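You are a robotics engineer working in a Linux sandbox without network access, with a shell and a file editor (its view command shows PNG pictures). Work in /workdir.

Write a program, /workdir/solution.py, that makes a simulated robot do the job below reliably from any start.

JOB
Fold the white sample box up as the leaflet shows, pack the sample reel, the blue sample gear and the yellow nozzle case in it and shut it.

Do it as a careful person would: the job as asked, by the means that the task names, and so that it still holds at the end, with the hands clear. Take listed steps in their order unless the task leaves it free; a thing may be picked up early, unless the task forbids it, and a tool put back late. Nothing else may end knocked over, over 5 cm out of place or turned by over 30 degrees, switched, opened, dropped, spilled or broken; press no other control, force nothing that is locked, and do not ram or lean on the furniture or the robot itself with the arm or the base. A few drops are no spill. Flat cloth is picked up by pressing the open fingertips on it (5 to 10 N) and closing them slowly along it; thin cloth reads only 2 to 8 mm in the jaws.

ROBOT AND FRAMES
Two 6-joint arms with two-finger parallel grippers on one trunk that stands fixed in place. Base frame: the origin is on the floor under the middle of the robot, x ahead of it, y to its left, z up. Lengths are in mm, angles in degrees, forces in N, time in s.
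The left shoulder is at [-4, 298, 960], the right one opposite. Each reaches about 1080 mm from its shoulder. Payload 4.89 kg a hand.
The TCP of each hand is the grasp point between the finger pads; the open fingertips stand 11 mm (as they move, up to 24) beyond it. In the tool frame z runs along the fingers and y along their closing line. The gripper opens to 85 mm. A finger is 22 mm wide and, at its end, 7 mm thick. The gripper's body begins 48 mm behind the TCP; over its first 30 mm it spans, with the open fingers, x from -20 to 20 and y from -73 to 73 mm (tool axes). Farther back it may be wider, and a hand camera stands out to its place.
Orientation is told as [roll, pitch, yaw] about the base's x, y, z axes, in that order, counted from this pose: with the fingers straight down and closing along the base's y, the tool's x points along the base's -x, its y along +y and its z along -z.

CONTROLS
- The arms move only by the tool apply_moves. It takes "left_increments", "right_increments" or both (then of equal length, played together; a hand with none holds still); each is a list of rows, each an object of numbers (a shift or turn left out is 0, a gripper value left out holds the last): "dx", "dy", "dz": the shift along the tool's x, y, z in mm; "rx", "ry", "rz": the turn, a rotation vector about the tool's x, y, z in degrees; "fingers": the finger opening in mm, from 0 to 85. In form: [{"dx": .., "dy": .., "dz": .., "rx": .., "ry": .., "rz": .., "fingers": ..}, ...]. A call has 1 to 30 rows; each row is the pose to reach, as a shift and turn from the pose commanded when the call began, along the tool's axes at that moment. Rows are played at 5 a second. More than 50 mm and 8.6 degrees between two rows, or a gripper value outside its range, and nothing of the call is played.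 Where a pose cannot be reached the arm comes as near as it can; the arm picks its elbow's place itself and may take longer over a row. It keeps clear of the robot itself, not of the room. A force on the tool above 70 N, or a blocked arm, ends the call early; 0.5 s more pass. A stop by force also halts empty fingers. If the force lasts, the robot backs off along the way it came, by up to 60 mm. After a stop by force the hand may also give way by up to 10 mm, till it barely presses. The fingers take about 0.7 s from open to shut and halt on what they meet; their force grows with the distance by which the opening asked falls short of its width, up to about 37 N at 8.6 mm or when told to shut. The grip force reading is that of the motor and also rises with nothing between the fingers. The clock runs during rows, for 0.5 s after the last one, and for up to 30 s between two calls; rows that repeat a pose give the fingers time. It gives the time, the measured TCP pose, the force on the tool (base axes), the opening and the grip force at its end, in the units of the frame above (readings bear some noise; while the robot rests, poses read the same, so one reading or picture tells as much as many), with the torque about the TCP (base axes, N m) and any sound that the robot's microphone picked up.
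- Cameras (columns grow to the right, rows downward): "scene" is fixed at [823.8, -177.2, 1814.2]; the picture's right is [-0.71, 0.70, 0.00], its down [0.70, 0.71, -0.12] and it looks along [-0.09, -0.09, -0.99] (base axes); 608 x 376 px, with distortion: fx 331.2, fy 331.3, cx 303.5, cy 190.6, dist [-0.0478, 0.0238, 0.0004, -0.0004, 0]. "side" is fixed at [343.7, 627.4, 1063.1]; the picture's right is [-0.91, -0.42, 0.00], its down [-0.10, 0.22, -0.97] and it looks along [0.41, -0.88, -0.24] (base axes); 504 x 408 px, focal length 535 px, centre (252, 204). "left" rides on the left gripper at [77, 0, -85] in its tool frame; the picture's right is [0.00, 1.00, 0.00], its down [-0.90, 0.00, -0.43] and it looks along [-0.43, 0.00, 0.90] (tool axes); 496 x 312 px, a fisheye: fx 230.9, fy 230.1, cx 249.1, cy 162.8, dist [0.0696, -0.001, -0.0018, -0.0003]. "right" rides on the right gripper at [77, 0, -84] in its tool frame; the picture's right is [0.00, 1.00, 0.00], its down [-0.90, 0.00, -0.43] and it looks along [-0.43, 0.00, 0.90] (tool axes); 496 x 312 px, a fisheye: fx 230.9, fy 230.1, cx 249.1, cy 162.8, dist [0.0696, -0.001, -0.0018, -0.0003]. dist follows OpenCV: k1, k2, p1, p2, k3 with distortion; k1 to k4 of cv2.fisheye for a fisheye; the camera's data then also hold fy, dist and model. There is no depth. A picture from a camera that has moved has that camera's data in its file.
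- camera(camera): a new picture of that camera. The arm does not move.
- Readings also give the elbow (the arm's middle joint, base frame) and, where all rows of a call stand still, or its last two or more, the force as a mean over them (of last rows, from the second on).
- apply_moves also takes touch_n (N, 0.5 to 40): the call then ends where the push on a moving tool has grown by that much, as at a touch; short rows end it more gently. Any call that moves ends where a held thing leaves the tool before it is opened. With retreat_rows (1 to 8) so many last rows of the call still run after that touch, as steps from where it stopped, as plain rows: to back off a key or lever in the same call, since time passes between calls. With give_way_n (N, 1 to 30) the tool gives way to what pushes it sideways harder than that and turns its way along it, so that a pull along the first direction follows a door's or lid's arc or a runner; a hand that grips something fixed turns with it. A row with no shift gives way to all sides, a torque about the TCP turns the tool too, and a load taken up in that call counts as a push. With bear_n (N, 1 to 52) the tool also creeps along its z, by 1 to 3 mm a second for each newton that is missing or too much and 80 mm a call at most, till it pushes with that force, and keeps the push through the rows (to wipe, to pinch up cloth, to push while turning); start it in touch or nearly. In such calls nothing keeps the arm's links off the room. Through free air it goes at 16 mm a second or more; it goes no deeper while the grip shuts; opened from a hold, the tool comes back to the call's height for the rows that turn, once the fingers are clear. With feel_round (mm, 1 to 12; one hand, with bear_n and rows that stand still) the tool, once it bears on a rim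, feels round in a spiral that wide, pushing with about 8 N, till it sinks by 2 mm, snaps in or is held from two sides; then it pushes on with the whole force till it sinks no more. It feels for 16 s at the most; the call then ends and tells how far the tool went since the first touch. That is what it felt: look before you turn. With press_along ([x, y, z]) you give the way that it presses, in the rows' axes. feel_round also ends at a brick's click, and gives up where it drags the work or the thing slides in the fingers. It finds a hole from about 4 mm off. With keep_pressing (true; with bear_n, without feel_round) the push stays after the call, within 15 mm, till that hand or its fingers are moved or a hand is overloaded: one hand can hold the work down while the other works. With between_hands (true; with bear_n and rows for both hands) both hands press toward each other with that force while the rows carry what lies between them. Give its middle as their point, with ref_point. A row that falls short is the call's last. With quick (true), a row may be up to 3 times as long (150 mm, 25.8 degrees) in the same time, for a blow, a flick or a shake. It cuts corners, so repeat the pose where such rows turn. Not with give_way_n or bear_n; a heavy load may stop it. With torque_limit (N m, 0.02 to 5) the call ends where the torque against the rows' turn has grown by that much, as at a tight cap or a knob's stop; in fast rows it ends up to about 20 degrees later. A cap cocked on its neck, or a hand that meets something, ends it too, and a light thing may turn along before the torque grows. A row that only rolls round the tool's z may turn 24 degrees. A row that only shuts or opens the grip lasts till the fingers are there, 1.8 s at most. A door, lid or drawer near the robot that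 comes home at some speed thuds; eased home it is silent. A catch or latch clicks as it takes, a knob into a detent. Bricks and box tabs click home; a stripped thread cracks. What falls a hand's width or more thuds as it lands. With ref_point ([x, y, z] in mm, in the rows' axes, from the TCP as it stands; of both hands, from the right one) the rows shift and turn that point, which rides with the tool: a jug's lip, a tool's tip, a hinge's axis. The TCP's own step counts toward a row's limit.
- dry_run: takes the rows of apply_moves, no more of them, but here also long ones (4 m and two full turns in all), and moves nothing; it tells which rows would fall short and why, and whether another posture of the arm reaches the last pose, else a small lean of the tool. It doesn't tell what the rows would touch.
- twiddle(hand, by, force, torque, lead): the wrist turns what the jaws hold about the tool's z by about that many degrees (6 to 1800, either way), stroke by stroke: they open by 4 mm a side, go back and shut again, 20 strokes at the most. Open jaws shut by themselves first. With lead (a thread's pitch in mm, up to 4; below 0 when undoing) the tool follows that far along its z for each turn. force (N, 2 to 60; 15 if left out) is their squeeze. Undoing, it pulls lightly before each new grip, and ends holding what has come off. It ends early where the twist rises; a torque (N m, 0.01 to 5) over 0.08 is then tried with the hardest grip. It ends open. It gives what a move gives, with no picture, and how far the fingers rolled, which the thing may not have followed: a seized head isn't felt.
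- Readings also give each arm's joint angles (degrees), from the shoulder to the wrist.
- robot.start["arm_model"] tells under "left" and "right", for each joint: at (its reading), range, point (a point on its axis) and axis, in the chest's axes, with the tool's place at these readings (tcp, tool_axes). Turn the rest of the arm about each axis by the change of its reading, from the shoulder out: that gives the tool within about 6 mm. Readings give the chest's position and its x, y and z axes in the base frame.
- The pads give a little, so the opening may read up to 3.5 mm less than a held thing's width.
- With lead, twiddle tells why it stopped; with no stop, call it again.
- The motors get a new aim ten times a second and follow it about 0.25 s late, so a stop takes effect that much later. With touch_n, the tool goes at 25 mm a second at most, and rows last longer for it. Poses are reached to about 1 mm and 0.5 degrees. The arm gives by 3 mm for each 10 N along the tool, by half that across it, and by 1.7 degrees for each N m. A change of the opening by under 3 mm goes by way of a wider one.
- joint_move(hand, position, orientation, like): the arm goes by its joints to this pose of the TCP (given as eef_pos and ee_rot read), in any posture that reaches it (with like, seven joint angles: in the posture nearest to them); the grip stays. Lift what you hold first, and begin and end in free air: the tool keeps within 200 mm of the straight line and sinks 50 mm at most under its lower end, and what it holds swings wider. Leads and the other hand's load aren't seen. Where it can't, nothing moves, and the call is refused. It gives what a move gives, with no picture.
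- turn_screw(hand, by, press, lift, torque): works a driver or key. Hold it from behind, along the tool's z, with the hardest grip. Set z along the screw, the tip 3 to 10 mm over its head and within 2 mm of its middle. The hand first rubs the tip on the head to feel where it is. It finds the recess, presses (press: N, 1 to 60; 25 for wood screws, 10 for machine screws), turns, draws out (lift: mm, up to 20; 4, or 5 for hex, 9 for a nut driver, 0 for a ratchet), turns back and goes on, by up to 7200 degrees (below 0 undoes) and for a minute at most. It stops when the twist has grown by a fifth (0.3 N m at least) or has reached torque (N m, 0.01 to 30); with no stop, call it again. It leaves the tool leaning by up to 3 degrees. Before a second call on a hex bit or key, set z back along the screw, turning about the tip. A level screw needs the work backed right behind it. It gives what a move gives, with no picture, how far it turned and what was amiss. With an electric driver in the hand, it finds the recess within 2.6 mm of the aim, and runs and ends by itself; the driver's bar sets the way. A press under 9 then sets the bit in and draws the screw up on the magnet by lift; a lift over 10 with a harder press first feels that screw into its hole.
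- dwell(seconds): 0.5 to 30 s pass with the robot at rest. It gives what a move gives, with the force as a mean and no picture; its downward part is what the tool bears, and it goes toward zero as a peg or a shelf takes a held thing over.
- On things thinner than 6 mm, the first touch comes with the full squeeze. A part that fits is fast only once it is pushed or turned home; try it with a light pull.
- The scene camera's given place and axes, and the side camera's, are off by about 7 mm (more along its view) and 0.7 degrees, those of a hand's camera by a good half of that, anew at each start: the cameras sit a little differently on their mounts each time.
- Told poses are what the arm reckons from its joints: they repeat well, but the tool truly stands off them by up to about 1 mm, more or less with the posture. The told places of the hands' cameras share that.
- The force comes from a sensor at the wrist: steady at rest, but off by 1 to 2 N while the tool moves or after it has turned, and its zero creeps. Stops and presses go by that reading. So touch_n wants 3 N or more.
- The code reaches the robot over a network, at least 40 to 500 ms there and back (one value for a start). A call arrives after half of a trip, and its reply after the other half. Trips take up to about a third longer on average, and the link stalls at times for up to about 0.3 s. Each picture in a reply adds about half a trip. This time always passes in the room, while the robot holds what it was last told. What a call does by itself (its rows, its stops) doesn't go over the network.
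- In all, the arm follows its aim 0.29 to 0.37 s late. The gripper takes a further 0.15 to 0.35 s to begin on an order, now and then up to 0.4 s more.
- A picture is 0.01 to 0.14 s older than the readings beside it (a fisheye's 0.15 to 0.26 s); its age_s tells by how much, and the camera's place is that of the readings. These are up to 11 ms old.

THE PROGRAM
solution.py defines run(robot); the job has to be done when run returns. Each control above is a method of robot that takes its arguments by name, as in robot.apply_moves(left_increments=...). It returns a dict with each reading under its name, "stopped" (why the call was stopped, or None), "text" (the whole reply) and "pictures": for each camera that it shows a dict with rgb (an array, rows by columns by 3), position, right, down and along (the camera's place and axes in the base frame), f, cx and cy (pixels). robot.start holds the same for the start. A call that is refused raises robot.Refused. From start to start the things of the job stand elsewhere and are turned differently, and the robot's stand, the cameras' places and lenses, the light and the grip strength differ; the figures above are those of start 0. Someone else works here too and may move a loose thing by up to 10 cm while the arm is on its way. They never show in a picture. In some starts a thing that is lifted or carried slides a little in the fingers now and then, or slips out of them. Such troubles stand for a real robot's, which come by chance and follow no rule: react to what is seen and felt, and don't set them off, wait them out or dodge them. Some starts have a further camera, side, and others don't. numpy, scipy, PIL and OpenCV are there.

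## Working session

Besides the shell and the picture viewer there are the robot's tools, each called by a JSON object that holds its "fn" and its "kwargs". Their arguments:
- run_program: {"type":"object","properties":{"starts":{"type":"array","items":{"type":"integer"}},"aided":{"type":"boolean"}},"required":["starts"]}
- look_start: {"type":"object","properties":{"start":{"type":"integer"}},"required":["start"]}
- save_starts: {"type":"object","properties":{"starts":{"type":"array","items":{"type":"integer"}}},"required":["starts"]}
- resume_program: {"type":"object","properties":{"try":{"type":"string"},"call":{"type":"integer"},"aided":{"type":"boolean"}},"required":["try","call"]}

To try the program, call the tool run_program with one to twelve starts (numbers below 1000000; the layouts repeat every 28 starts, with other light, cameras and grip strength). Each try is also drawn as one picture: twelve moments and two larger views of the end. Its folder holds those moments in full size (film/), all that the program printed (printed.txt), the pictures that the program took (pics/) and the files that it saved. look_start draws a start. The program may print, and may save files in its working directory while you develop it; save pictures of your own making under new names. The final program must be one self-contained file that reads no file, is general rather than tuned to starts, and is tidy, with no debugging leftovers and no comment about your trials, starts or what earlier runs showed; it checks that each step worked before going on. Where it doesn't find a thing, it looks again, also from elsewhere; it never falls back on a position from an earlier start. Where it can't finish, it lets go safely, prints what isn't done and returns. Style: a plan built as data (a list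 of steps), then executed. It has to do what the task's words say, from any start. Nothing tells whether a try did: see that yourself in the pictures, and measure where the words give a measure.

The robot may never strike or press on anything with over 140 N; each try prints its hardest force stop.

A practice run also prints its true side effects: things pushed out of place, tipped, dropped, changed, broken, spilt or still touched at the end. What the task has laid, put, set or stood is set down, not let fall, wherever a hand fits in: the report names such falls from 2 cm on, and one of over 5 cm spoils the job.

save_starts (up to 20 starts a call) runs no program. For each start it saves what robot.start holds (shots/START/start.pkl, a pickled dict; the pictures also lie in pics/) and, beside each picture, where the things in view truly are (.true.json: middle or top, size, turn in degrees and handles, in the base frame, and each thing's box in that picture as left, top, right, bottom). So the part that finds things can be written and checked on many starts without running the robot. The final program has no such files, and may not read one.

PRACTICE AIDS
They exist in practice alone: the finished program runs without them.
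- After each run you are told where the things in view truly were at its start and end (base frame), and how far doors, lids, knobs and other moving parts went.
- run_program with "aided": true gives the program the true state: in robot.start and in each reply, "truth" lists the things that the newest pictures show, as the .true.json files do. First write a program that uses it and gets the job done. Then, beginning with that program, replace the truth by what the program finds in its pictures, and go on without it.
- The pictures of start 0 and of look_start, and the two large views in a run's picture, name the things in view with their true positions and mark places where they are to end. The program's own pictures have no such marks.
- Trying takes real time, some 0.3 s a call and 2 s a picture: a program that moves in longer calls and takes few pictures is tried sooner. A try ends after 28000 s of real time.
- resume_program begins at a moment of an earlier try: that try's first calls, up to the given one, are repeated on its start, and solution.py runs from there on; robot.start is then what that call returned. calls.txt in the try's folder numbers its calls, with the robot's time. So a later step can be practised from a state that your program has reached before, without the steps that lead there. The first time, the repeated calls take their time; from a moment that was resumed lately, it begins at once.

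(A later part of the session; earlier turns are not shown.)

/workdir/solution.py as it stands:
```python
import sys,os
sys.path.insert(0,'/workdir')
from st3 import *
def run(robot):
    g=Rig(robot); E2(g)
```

```bash
cd /workdir; cat runs/024_start12/solution.py runs/025_start12/solution.py; grep -v '^box' runs/024_start12/log.txt | sed 's/F\[[^]]*\] w[0-9.]*//g' | cut -c1-190 | grep -E 'ear|edge|back|dwell'; head -27 runs/025_start12/log.txt | sed 's/L \[[^R]*R \[/R [/' | cut -c1-190
```

```text
import sys,os
sys.path.insert(0,'/workdir')
from st2 import *
def run(robot):
    g=Rig(robot); g.boxtruth()
    g.move(left=g.pose((0,220,200),R0,0))
    g.move(right=g.pose((0,-120,200),HR,0))
    hold(g,'right',(0,-30),HR,0)
    for sx,n,wt in ((-1,3,10),(1,8,0)):
        fold(g,'left',(sx*81,20),sx*X,53.3,152,0,times=n,wait=wt); up(g,'left'); g.boxtruth()
    g.pic('scene')
    for sx in (1,-1): ear(g,'left',sx,1,R0,r=45)
    log('A done',g.n)
    B1(g); g.go('right',(0,-190,60),R0,0); B1b(g); log('B1 done',g.n); B2(g); log('B done',g.n)
import sys,os
sys.path.insert(0,'/workdir')
from st2 import *
def run(robot):
    g=Rig(robot); B1(g); B1b(g); log('B1 done',g.n); B2(g); log('B done',g.n); C(g); log('C done',g.n); D(g); log('D done',g.n)
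edge 51.8 52.9 [-5.2  0.   2.1] -1.3
[13] dwell t=35.7 L [-52.7, 19.6, 23.2]  R [2.6, -30.0, 6.0]  | LS=150 LF=-28 LB=-28 [645.0, -18.0, 741.0] 3.0 0
[14] back t=37.7 L [-104.8, 19.9, 40.2]  R [2.5, -30.0, 6.0]  | LS=89 LF=-13 LB=-13 [645.0, -18.0, 741.0] 3.0 0
[16] dwell t=51.1 L [-52.2, 19.7, 23.2]  R [2.7, -29.9, 6.0]  | LS=150 LF=-28 LB=-28 [645.0, -18.0, 741.0] 3.0 0
[17] back t=53.1 L [-104.1, 19.8, 40.2]  R [2.6, -29.9, 6.0]  | LS=89 LF=-13 LB=-13 [645.0, -18.0, 741.0] 3.0 0
[19] dwell t=66.5 L [-52.7, 19.7, 22.9]  R [2.7, -30.0, 6.0]  | LS=150 LF=-28 LB=-28 [645.0, -18.0, 741.0] 3.0 0
[20] back t=68.5 L [-104.1, 19.8, 40.3]  R [2.6, -30.0, 6.0]  | LS=90 LF=-13 LB=-13 [645.0, -18.0, 741.0] 3.0 0
edge 50.3 52.2 [ 7.6 -1.1 -1.2] -1.8
[30] back t=87.6 L [103.8, 20.7, 40.4]  R [-1.1, -29.7, 5.9]  | LS=90 RS=77 LF=-13 RF=-6 LB=-13 RB=-6 [644.0, -18.0, 741.0] 3.0 0
[32] back t=92.3 L [103.9, 20.0, 40.0]  R [-1.1, -29.7, 5.9]  | LS=90 RS=80 LF=-13 RF=-7 LB=-13 RB=-7 [644.0, -18.0, 741.0] 3.0 0
[34] back t=97.1 L [104.0, 20.6, 40.1]  R [-1.1, -29.7, 5.9]  | LS=90 RS=82 LF=-13 RF=-8 LB=-13 RB=-8 [644.0, -18.0, 741.0] 3.0 0
[36] back t=101.9 L [103.4, 20.4, 39.7]  R [-1.1, -29.7, 5.9]  | LS=90 RS=84 LF=-13 RF=-8 LB=-13 RB=-8 [644.0, -18.0, 741.0] 3.0 0
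[38] back t=106.7 L [103.8, 20.4, 40.7]  R [-1.1, -29.7, 5.9]  | LS=90 RS=86 LF=-13 RF=-9 LB=-13 RB=-9 [644.0, -18.0, 741.0] 3.0 0
[40] back t=111.5 L [104.0, 20.2, 40.1]  R [-1.1, -29.7, 5.9]  | LS=90 RS=86 LF=-13 RF=-9 LB=-13 RB=-9 [644.0, -18.0, 741.0] 3.0 0
[42] back t=116.3 L [103.4, 20.3, 39.9]  R [-1.2, -29.7, 5.9]  | LS=90 RS=87 LF=-13 RF=-10 LB=-13 RB=-9 [644.0, -18.0, 741.0] 4.0 0
[44] back t=121.0 L [103.6, 20.3, 40.3]  R [-1.2, -29.7, 5.9]  | LS=90 RS=87 LF=-13 RF=-10 LB=-13 RB=-10 [644.0, -18.0, 741.0] 4.0 0
[47] ear t=130.0 L [59.3, 26.5, 20.9]  R [-0.3, -29.6, 5.9]  | LS=90 RS=80 LF=-13 RF=-10 LB=-13 RB=165 [644.0, -18.0, 741.0] 4.0 0
[48] earback t=132.8 L [41.0, 89.5, 76.0]  R [-0.2, -29.6, 5.9]  | LS=90 RS=79 LF=-13 RF=-10 LB=-13 RB=85 [644.0, -18.0, 741.0] 4.0 0
[49] ear t=139.6 L [-46.7, 35.2, 21.4]  R [-0.2, -29.6, 5.9]  | LS=86 RS=79 LF=-13 RF=-10 LB=147 RB=85 [644.0, -18.0, 741.0] 4.0 0
[50] ear t=140.8 L [-59.9, 26.5, 21.3]  R [-0.2, -29.6, 5.9]  | LS=81 RS=79 LF=-13 RF=-10 LB=164 RB=85 [644.0, -18.0, 741.0] 4.0 0
[51] earback t=143.7 L [-41.7, 89.6, 76.3]  R [-0.2, -29.6, 5.9]  | LS=80 RS=79 LF=-13 RF=-10 LB=85 RB=85 [644.0, -18.0, 741.0] 4.0 0
[59] ear t=165.6 L [1.1, 10.3, 7.1]  R [46.3, -33.3, 22.9]  | LS=80 RS=83 LF=-13 RF=148 LB=85 RB=85 [644.0, -18.0, 741.0] 3.0 0
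[60] ear t=166.8 L [1.1, 10.3, 7.1]  R [56.6, -24.2, 23.1]  | LS=80 RS=79 LF=-13 RF=161 LB=85 RB=85 [644.0, -18.0, 741.0] 3.0 0
[61] earback t=169.5 L [1.2, 10.3, 7.1]  R [39.0, -89.9, 78.1]  | LS=80 RS=79 LF=-13 RF=85 LB=85 RB=85 [644.0, -18.0, 741.0] 3.0 0
[62] ear t=176.3 L [1.3, 10.3, 7.0]  R [-45.9, -33.4, 22.7]  | LS=86 RS=79 LF=148 RF=85 LB=85 RB=85 [644.0, -18.0, 741.0] 3.0 0
[63] ear t=177.5 L [1.4, 10.3, 7.0]  R [-55.8, -25.0, 23.1]  | LS=82 RS=79 LF=161 RF=85 LB=85 RB=85 [644.0, -18.0, 741.0] 3.0 0
[64] earback t=180.3 L [1.4, 10.3, 7.0]  R [-38.2, -90.4, 78.5]  | LS=81 RS=79 LF=83 RF=85 LB=84 RB=85 [644.0, -18.0, 741.0] 3.0 0
edge 50.5 51.5 [-1.7 -2.8 -0.3] -2.6
box [644.  -18.4 740. ] 3.29
[1]  t=181.9 R [-111.4, -40.7, 38.1] F[-3.4, -4.6, 2.3] w0.0 | LS=81 RS=79 LF=83 RF=85 LB=84 RB=85 [644.0, -18.0, 741.0] 3.0 0
[2] nudge t=184.3 R [-92.5, -40.6, 37.8] F[-0.8, 0.2, 0.6] w0.0 | LS=91 RS=79 LF=83 RF=85 LB=84 RB=85 [644.0, -18.0, 741.0] 3.0 0 stopped in row 8 (right hand): TOUCH's line, as far along as
[3] nudged t=185.5 R [-106.2, -40.6, 74.9] F[-0.4, -0.3, -0.2] w0.0 | LS=91 RS=79 LF=83 RF=85 LB=84 RB=85 [644.0, -18.0, 741.0] 3.0 0
[4]  t=187.8 R [111.0, -40.1, 38.8] F[-0.3, 0.5, -0.2] w0.0 | LS=91 RS=79 LF=83 RF=85 LB=84 RB=85 [644.0, -18.0, 741.0] 3.0 0
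[5] nudge t=190.2 R [92.0, -39.7, 38.0] F[0.5, -0.0, -0.1] w0.0 | LS=90 RS=91 LF=83 RF=85 LB=84 RB=85 [644.0, -18.0, 741.0] 3.0 0 stopped in row 8 (right hand): TOUCH's line, as far along as
[6] nudged t=191.4 R [105.5, -40.4, 75.3] F[0.5, 0.1, 0.2] w0.0 | LS=90 RS=88 LF=83 RF=85 LB=84 RB=85 [644.0, -18.0, 741.0] 3.0 0
box [644.  -18.4 740. ] 3.29
edge 49.0 51.5 [ 1.  -5.6  3.3] -2.2
[13] lift t=205.8 R [0.5, -161.3, 36.8] F[0.4, -2.6, 0.9] w0.0 | LS=90 RS=88 LF=83 RF=85 LB=84 RB=85 WT=12 IW=52 [645.0, -18.0, 741.0] 3.0 0
[14] over t=207.4 R [0.5, -130.1, 40.6] F[-0.2, -1.7, 0.4] w0.0 | LS=90 RS=88 LF=83 RF=85 LB=84 RB=85 FW=5 WT=12 IW=88 [645.0, -18.0, 741.0] 3.0 0
box [644.7 -18.2 740. ] 3.43
[15]  t=208.6 R [0.5, -186.5, 58.7] F[0.6, -0.0, 0.1] w0.0 | LS=90 RS=88 LF=83 RF=85 LB=84 RB=85 WT=1 IW=42 [645.0, -18.0, 741.0] 3.0 0
[16]  t=211.4 R [0.6, -139.9, 19.0] F[0.7, -2.8, 0.3] w0.0 | LS=90 RS=88 LF=83 RF=85 LB=84 RB=85 FW=4 WT=7 IW=76 [645.0, -18.0, 741.0] 3.0 0
[17] a30 t=213.2 R [0.5, -120.6, 45.4] F[0.8, -2.2, 0.3] w0.0 | LS=88 RS=88 LF=83 RF=85 LB=84 RB=85 FW=33 WT=10 IW=79 [645.0, -18.0, 741.0] 3.0 0
[18] a60 t=214.9 R [0.6, -94.2, 62.9] F[-0.0, -1.8, 1.1] w0.0 | LS=86 RS=86 LF=86 RF=87 LB=84 RB=85 FW=64 WT=7 IW=65 [645.0, -18.0, 741.0] 3.0 0
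[19] a84 t=216.8 R [0.5, -67.1, 63.9] F[-0.3, -1.0, 1.6] w0.0 | LS=85 RS=86 LF=89 RF=89 LB=84 RB=85 FW=88 WT=6 IW=62 [645.0, -18.0, 741.0] 3.0 0
[20] level t=218.2 R [0.6, -65.8, 57.9] F[-0.2, -0.2, 5.8] w0.0 | LS=85 RS=86 LF=89 RF=89 LB=84 RB=85 FW=87 WT=9 IW=81 [645.0, -18.0, 741.0] 3.0 0
[21]  t=221.0 R [0.2, -151.1, 61.0] F[-0.1, 0.8, -0.2] w0.0 | LS=85 RS=86 LF=83 RF=85 LB=84 RB=85 FW=44 WT=2 IW=43 [645.0, -18.0, 741.0] 3.0 0
B1 done 21
box [645.  -18.2 740. ] 3.37
[22]  t=224.2 R [0.8, -162.5, 52.2] F[-3.8, -5.0, 0.4] w38.1 | LS=85 RS=86 LF=83 RF=85 LB=84 RB=85 FW=44 WT=2 IW=43 [645.0, -18.0, 741.0] 3.0 0
[23]  t=226.4 R [0.6, -139.3, 52.0] F[-3.5, -5.1, 0.2] w38.1 | LS=85 RS=86 LF=83 RF=85 LB=84 RB=85 FW=45 WT=2 IW=43 [645.0, -18.0, 741.0] 3.0 0
[24] a55 t=228.7 R [0.6, -118.4, 61.6] F[-3.3, -4.8, 0.1] w38.1 | LS=84 RS=86 LF=85 RF=86 LB=84 RB=85 FW=60 WT=2 IW=45 [645.0, -18.0, 741.0] 3.0 0
[25] a70 t=230.1 R [-0.2, -97.0, 64.1] F[-3.2, -4.9, 0.6] w38.1 | LS=84 RS=85 LF=87 RF=88 LB=84 RB=85 FW=74 WT=2 IW=49 [645.0, -18.0, 741.0] 3.0 0
[26] a85 t=231.4 R [0.2, -76.6, 60.5] F[-3.6, -5.6, 0.6] w38.1 | LS=84 RS=85 LF=90 RF=90 LB=84 RB=85 FW=90 WT=4 IW=56 [645.0, -18.0, 741.0] 3.0 0
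[27] b85 t=232.6 R [0.4, -74.0, 55.5] F[-3.7, -5.3, 2.4] w38.1 | LS=84 RS=85 LF=90 RF=90 LB=84 RB=85 FW=89 WT=6 IW=69 [645.0, -18.0, 741.0] 3.0 0
```

```bash
cd /workdir; ls; ls src; wc -l src/*
```

```text
__pycache__
camlib.py
devlib.py
kin.py
lib0.py
lib1.py
ll
mont.py
o1.py
pics
pv
runs
shots
solution.py
src
st.py
st2.py
st3.py
start0
t1.py
t2.py
t3.py
v
10_base.py
20_model.py
30_shot.py
40_findbox.py
45_finditems.py
50_arms.py
60_job.py
70_prepare.py
   79 src/10_base.py
   64 src/20_model.py
   66 src/30_shot.py
  124 src/40_findbox.py
   56 src/45_finditems.py
  113 src/50_arms.py
  112 src/60_job.py
   45 src/70_prepare.py
  659 total
```

```bash
cd /workdir; cat src/10_base.py src/20_model.py src/30_shot.py
```

```text
"""Fold the white sample box, pack the reel, the gear and the nozzle case, and shut it.

Box frame: the origin lies on the table under the middle of the box's floor, y points
toward the lid, z up.  Lengths are in mm, angles in degrees, forces in N.
"""
import re
from collections import namedtuple
from functools import cached_property

import cv2
import numpy as np
from scipy.ndimage import gaussian_filter, map_coordinates
from scipy.spatial.transform import Rotation

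# ---------------------------------------------------------------- geometry

X, Y, Z = np.eye(3)
LEFT, RIGHT = HANDS = ("left", "right")
FINGERS_DOWN = np.diag([-1.0, 1.0, -1.0])


def vec(*values):
    return np.array(values, float)


def sind(angle):
    return np.sin(np.radians(angle))


def cosd(angle):
    return np.cos(np.radians(angle))


def wrap(angle, period=360):
    return (angle + period / 2) % period - period / 2


def turn(axis, angle=1.0):
    return Rotation.from_rotvec(np.radians(angle) * np.asarray(axis, float)).as_matrix()


def rotation_vector(matrix):
    return Rotation.from_matrix(matrix).as_rotvec(degrees=True)


def unit(vector):
    return vector / (np.linalg.norm(vector) + 1e-9)


def span(start, stop, step):
    """Evenly spaced values from start to stop, both included, at most step apart."""
    return np.linspace(start, stop, int(np.ceil(abs(stop - start) / step)) + 1)


class StepFailed(Exception):
    """A step did not have the effect that it should have."""


def attitude(yaw=0, toward=Y, lean=0):
    """Tool axes: fingers down, turned by yaw, then with the wrist leaned toward a direction."""
    return turn(np.cross(Z, toward), lean) @ turn(Z, yaw) @ FINGERS_DOWN


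def tip_length(opening):
    """How far the fingertips stand beyond the TCP."""
    return np.sqrt(57.5 ** 2 - (min(opening, 85) / 2 - 5.7) ** 2) - 33


def hand_spheres(position, axes, opening):
    """A hand's bulk as (centre, radius) pairs."""
    tip = tip_length(opening)
    spheres = [(0, 0, z, 48) for z in range(-130, -290, -30)] + [(0, 0, -90, 36), (84, 0, -98, 28)]
    for side in (-1, 1):
        spheres += [(0, side * (opening / 2 + 4), tip - back, 14) for back in (5, 15, 25, 35)]
        spheres += [(0, side * (opening / 2 + 16), tip - 52, 22), (0, side * (opening / 4 + 30), -55, 27),
                    (0, side * 45, -78, 28)]
    return [(position + axes @ sphere[:3], sphere[3]) for sphere in spheres]


# ---------------------------------------------------------------- the box

Panel = namedtuple("Panel", "parent outward hinge corners")
HALF_WIDTH, HALF_DEPTH, HEIGHT, LID_LENGTH = 81.0, 69.5, 53.0, 132.0


def symmetric(*corners):
    return [(x, y) for x, y in corners] + [(-x, y) for x, y in reversed(corners)]


def cutting_pattern():
    """The flat blank: each panel's parent, the way it points, its crease and its corners."""
    panels = {
        "floor": Panel(None, Y, 0, symmetric((81, -69.5), (81, 69.5))),
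        "front wall": Panel("floor", -Y, 69.5, symmetric((81, -69.5), (81, -122.7))),
        "wall top": Panel("front wall", -Y, 122.7, symmetric((79, -122.7), (79, -127.6))),
        "inner wall": Panel("wall top", -Y, 127.6, symmetric((79, -127.6), (76, -180))),
        "back wall": Panel("floor", Y, 69.5, symmetric((81, 69.5), (81, 122.5))),
        "lid": Panel("back wall", Y, 122.5, symmetric((77.5, 122.5), (77.5, 254.6))),
        "flap": Panel("lid", Y, 254.6, symmetric((71, 254.6), (60, 301.5))),
    }
    side = [(81, -67.2), (134.3, -67.2), (134.3, 67.2), (81, 67.2)]
    front_ear = [(82.5, -67.2), (82.5, -129), (124, -129), (133, -110), (133, -67.2)]
    back_ear = [(82.5, 67.2), (82.5, 125), (124, 125), (133, 106), (133, 67.2)]
    wing = [(77.5, 127), (94.7, 131), (109.3, 142), (119, 159), (122.5, 178.5), (122.5, 232.5), (77.5, 251)]
    for name, sign in (("near", -1), ("far", 1)):
        mirror = vec(sign, 1)
        panels[name + " side"] = Panel("floor", sign * X, 81, side * mirror)
        panels[name + " front ear"] = Panel(name + " side", -Y, 67.2, front_ear * mirror)
        panels[name + " back ear"] = Panel(name + " side", Y, 67.2, back_ear * mirror)
        panels[name + " wing"] = Panel("lid", sign * X, 77.5, wing * mirror)
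    return panels


def rim_points(corners, spacing=5):
    """Points all round a flat polygon."""
    corners = np.c_[corners, np.zeros(len(corners))]
    return np.concatenate([np.linspace(a, b, int(np.linalg.norm(b - a) / spacing) + 1, endpoint=False)
                           for a, b in zip(corners, np.roll(corners, -1, axis=0))])


PANELS = cutting_pattern()
RIMS = {name: rim_points(panel.corners) for name, panel in PANELS.items()}
FLAT = dict.fromkeys(list(PANELS)[1:], 0.0)


def box_frame(box):
    """Origin and axes of a box, which is a dict of x, y, z, yaw and each panel's fold angle."""
    return vec(box["x"], box["y"], box["z"]), turn(Z, box["yaw"])


def box_rims(box):
    """The rim points of every panel in the base frame."""
    origin, axes = box_frame(box)
    placed = {"floor": (origin + Z, axes)}
    for name in FLAT:
        panel = PANELS[name]
        shift, axes = placed[panel.parent]
        crease = panel.outward * panel.hinge
        fold = turn((panel.outward[1], -panel.outward[0], 0), box[name])
        placed[name] = (shift + axes @ (crease - fold @ crease), axes @ fold)
    return [RIMS[name] @ axes.T + shift for name, (shift, axes) in placed.items()]


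# ---------------------------------------------------------------- pictures

class Shot:
    """One picture with its camera.  mount is the camera's error (shift, turn) in its own axes."""

    def __init__(self, name, picture, mount, hands):
        self.name, self.picture, self.mount, self.hands = name, picture, mount, hands
        self.rgb = np.asarray(picture["rgb"], np.float32)
        smooth = cv2.GaussianBlur(self.rgb, (0, 0), 0.7)
        self.tint = np.median(((smooth + 1) / (smooth.mean(axis=2, keepdims=True) + 1))[smooth[..., 1] > 35], axis=0)
        self.warmth = smooth @ np.float32([1.0, 0.5, -0.5])

    def place(self, mount=None):
        mount = self.mount if mount is None else mount
        axes = np.array([self.picture[key] for key in ("right", "down", "along")], float).T
        return vec(*self.picture["position"]) + axes @ mount[:3], axes @ turn(mount[3:])

    def project(self, points, mount=None):
        position, axes = self.place(mount)
        x, y, z = np.moveaxis((points - position) @ axes, -1, 0)
        lens = self.picture
        k = np.r_[lens.get("dist", ()), np.zeros(5)]
        if lens.get("model") == "fisheye":
            radius = np.hypot(x, y) + 1e-9
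            angle = np.arctan2(radius, z)
            scale = angle * np.polyval([k[3], k[2], k[1], k[0], 1], np.minimum(angle, 1.5) ** 2) / radius
            u, v = x * scale, y * scale
        else:
            x, y = x / np.maximum(z, 1), y / np.maximum(z, 1)
            r2 = np.minimum(x * x + y * y, 2)
            scale = np.polyval([k[4], k[1], k[0], 1], r2)
            u = x * scale + 2 * k[2] * x * y + k[3] * (r2 + 2 * x * x)
            v = y * scale + 2 * k[3] * x * y + k[2] * (r2 + 2 * y * y)
        return np.stack([lens["f"] * u + lens["cx"], lens.get("fy", lens["f"]) * v + lens["cy"]], axis=-1)

    def sees(self, points):
        """Which points lie in the picture and are not hidden by a hand."""
        return self.read(self.clear, self.project(points)) > 0.99

    @cached_property
    def clear(self):
        mask = np.ones(self.warmth.shape, np.float32)
        position, axes = self.place()
        circle = np.array([(cosd(a), sind(a)) for a in range(0, 360, 30)])
        for centre, radius in self.hands:
            ray = centre - position
            if ray @ axes[:, 2] > 0:
                across = np.linalg.svd(ray[None])[2][1:]
                cv2.fillPoly(mask, [np.int32(self.project(centre + radius * circle @ across))], 0)
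        return mask

    @staticmethod
    def read(image, pixels):
        return map_coordinates(image, [pixels[..., 1], pixels[..., 0]], order=1)

    def from_above(self, grid):
        """The colours at a grid of points, and where they are valid."""
        pixels = np.float32(self.project(grid))
        return cv2.remap(self.rgb, pixels, None, cv2.INTER_LINEAR), self.read(self.clear, pixels) > 0.99


def level_grid(low, high, z, step):
    xs, ys = np.meshgrid(np.arange(low[0], high[0], step), np.arange(low[1], high[1], step), indexing="ij")
    return np.dstack([xs, ys, np.full(xs.shape, float(z))])
```

```bash
cd /workdir; cat src/40_findbox.py src/45_finditems.py
```

```text
# ---------------------------------------------------------------- finding the box

Outline = namedtuple("Outline", "index pixel normal length offset strength")


def trace_outline(shot, rims, reach):
    """The visible points of the box's outline, each with the card edge found within reach pixels."""
    loops = [shot.project(rim) for rim in rims]
    cover = np.zeros(shot.warmth.shape, np.float32)
    tangents = []
    for loop in loops:
        cv2.fillPoly(cover, [np.int32(np.clip(loop, -9999, 9999) * 16)], 1, shift=4)
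        sense = np.sign(cv2.contourArea(np.float32(loop), True))
        tangents.append(sense * (np.roll(loop, -1, axis=0) - np.roll(loop, 1, axis=0)) / 2)
    pixel, tangent = np.concatenate(loops), np.concatenate(tangents)
    length = np.linalg.norm(tangent, axis=1) + 1e-9
    normal = tangent[:, ::-1] * (1, -1) / length[:, None]
    on_outline = (shot.read(cover, pixel + 2.5 * normal) < 0.1) & (shot.read(cover, pixel + 5 * normal) < 0.1)
    index = np.flatnonzero(on_outline & shot.sees(np.concatenate(rims)))
    pixel, normal = pixel[index], normal[index]

    offsets = np.arange(-reach - 1.5, reach + 1.6, 0.25)
    profile = shot.read(shot.warmth, pixel[:, None] + offsets[:, None] * normal[:, None])
    inner, outer = profile[:, :-12], profile[:, 12:]
    best = np.arange(len(index)), np.argmax(inner - outer, axis=1)
    contrast = (inner - outer)[best] / ((inner + outer)[best] + 20)
    return Outline(index, pixel, normal, length[index], offsets[6:-6][best[1]], np.clip(contrast / 0.08 - 0.3, 0, 1))


def outline_support(box, shots):
    """Lengths in pixels of the outline that the pictures confirm, and of all that they should show."""
    rims = box_rims(box)
    outlines = [trace_outline(shot, rims, 1.5) for shot in shots]
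    return sum(line.length @ line.strength for line in outlines), sum(line.length.sum() for line in outlines)


def fit_box(box, shots, slack, calibrate=False):
    """Lay the box's outline on the card edges.  slack says which values may change, and about how much.

    With calibrate the cameras' mounts are corrected as well, in place.
    """
    mounts = {shot.name: shot.mount for shot in shots} if calibrate else {}
    prior = np.r_[[box[key] for key in slack], np.zeros(6 * len(mounts))]
    values = np.concatenate([prior[:len(slack)], *mounts.values()])
    stiffness = np.r_[list(slack.values()), [5, 5, 5, 0.5, 0.5, 0.5] * len(mounts)] ** -2.0

    def unpack(numbers):
        return {**box, **dict(zip(slack, numbers))}, dict(zip(mounts, numbers[len(slack):].reshape(-1, 6)))

    def misfit(numbers, outlines):
        trial, trial_mounts = unpack(numbers)
        points = np.concatenate(box_rims(trial))
        return np.concatenate([
            ((shot.project(points[line.index], trial_mounts.get(shot.name)) - line.pixel) * line.normal).sum(axis=1)
            - line.offset for shot, line in zip(shots, outlines)])

    for reach in (14, 10, 6, 4, 3, 3):
        rims = box_rims(box)
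        outlines = [trace_outline(shot, rims, reach) for shot in shots]
        strength = np.concatenate([line.strength for line in outlines])
        error = misfit(values, outlines)
        slope = np.array([misfit(values + nudge, outlines) - error for nudge in 0.01 * np.eye(len(values))]) / 0.01
        change = np.zeros(len(values))
        for tolerance in np.geomspace(reach, reach / 4, 8):
            weighted = slope * 0.5 * strength / (1 + ((error + change @ slope) / tolerance) ** 2)
            change = -np.linalg.solve(weighted @ slope.T + np.diag(stiffness),
                                      weighted @ error + stiffness * (values - prior))
        values = values + change
        box, corrected = unpack(values)
        for name, mount in corrected.items():
            mounts[name][:] = mount
    return box


def likeliest_angle(box, shots, panel):
    """The fold angle of one panel that explains the pictures best."""
    def score(angle):
        confirmed, expected = outline_support({**box, panel: angle}, shots)
        return confirmed - 0.5 * expected - 0.05 * abs(angle - box[panel])
    return max(np.arange(-30.0, 130, 3), key=score)


def search_box(box, shot, heights):
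    """The box put where its plan view matches a picture best, on a table at one of these heights."""
    step, radius = 5, 66
    rims = box_rims({**box, "x": 0, "y": 0, "yaw": 0})
    patterns = {}
    for yaw in range(-180, 180, 4):
        cover = np.zeros((2 * radius + 1,) * 2, np.float32)
        for rim in rims:
            cv2.fillPoly(cover, [np.int32(((rim @ turn(Z, yaw).T)[:, 1::-1] / step + radius) * 16)], 1, shift=4)
        patterns[yaw] = np.dstack(np.gradient(gaussian_filter(cover, 0.7)))
    best_score, best = -np.inf, box
    for z in heights:
        grid = level_grid((0, -800), (1350, 800), z, step)
        colours, valid = shot.from_above(grid)
        slope = np.dstack(np.gradient(gaussian_filter(np.log(colours[..., 0] + 10), 1)))
        slope /= np.maximum(np.linalg.norm(slope, axis=2, keepdims=True), 0.1)
        slope[gaussian_filter(np.float32(valid), 1) < 0.99] = 0
        for yaw, pattern in patterns.items():
            _, score, _, (column, row) = cv2.minMaxLoc(cv2.matchTemplate(slope, pattern, cv2.TM_CCORR))
            if score > best_score:
                best_score, best = score, {**box, **dict(zip("xyz", grid[row + radius, column + radius])), "yaw": yaw}
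    return best


def find_table_edge(box, shots):
    """The x of the table's front edge: the long straight step in brightness that all pictures agree on."""
    grid = level_grid((box["x"] - 400, -450), (box["x"] - 20, 450), box["z"], 2)
    votes = np.zeros(len(grid))
    for shot in shots:
        colours, valid = shot.from_above(grid)
        slope = np.gradient(gaussian_filter(np.log(colours.mean(axis=2) + 10), (0.7, 6)), axis=0)
        usable = gaussian_filter(np.float32(valid), (2, 6)) > 0.99
        share = (np.minimum(np.abs(slope) / 0.04, 1) ** 2 * usable).sum(axis=1) / (usable.sum(axis=1) + 50)
        votes += np.log(gaussian_filter(share, 1.5) + 0.15)
    return grid[np.argmax(votes), 0, 0]


def well_seen(box, shots):
    confirmed, expected = outline_support(box, shots)
    return confirmed > max(0.75 * expected, 200)


# ---------------------------------------------------------------- finding the samples

Sample = namedtuple("Sample", "name colour length width height round")
Sighting = namedtuple("Sighting", "centre yaw score")
REEL = Sample("reel", "red", 54, 54, 18, True)
GEAR = Sample("gear", "blue", 48, 48, 16, True)
CASE = Sample("nozzle case", "yellow", 50, 32, 17, False)
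SAMPLES = (REEL, GEAR, CASE)


def colour_share(shot, grid, colour):
    """How clearly, from 0 to 1, each point of the grid has this colour."""
    colours, valid = shot.from_above(grid)
    red, green, blue = np.moveaxis(colours / shot.tint, -1, 0)
    reddish, yellowish = (red - green) / (red + green + 20), (green - blue) / (green + blue + 20)
    measure = {"red": reddish - 0.4 * np.abs(yellowish), "blue": -yellowish - 0.08,
               "yellow": yellowish - np.abs(reddish) - 0.04}[colour]
    return np.clip((measure - 0.03) / 0.08, 0, 1).astype(np.float32) * valid


def coloured_shape(sample, yaw, slant, radius=60):
    """The coloured part of a sample, laid on the level of its middle by a view with this slant."""
    if sample.round:
        rim = sample.width / 2 * np.array([(cosd(a), sind(a)) for a in range(0, 360, 10)])
    else:
        rim = np.array(symmetric((1, -1), (1, 1))) * (sample.length / 2, sample.width / 2) @ turn(Z, yaw)[:2, :2].T
    top, bottom = (np.int32((rim + sign * slant * sample.height / 2 + radius)[:, ::-1] * 16) for sign in (1, -1))
    shape = np.zeros((2 * radius + 1,) * 2, np.float32)
    cv2.fillConvexPoly(shape, cv2.convexHull(np.r_[top, bottom]), 1, shift=4)
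    if sample is REEL:    # only the winding under its black flange is red
        cv2.fillConvexPoly(shape, top, 0, shift=4)
    return gaussian_filter(shape, 1)


def spot_sample(sample, shot, table_z, low, high):
    """The best match for a sample within a rectangle of the table, or None."""
    level, camera = table_z + sample.height / 2, shot.place()[0]
    grid = level_grid(low, high, level, 2.5)
    share = colour_share(shot, grid, sample.colour)
    _, _, blobs, middles = cv2.connectedComponentsWithStats(np.uint8(gaussian_filter(share, 1) > 0.4))
    best = None
    for blob in 1 + np.argsort(-blobs[1:, cv2.CC_STAT_AREA])[:4]:
        middle = grid[int(middles[blob, 1]), int(middles[blob, 0])]
        slant = (middle - camera)[:2] / (camera[2] - level)
        if blobs[blob, cv2.CC_STAT_AREA] < 12 or np.linalg.norm(slant) > 2.5:
            continue
        patch = level_grid(middle - 95, middle + 95, level, 1)
        share = colour_share(shot, patch, sample.colour)
        for yaw in [0] if sample.round else range(-90, 90, 3):
            match = cv2.matchTemplate(share, coloured_shape(sample, yaw, slant), cv2.TM_CCORR_NORMED)
            _, score, _, (column, row) = cv2.minMaxLoc(match)
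            if score > (best.score if best else 0.6):
                best = Sighting(patch[row + 60, column + 60], yaw, score)
    return best
```

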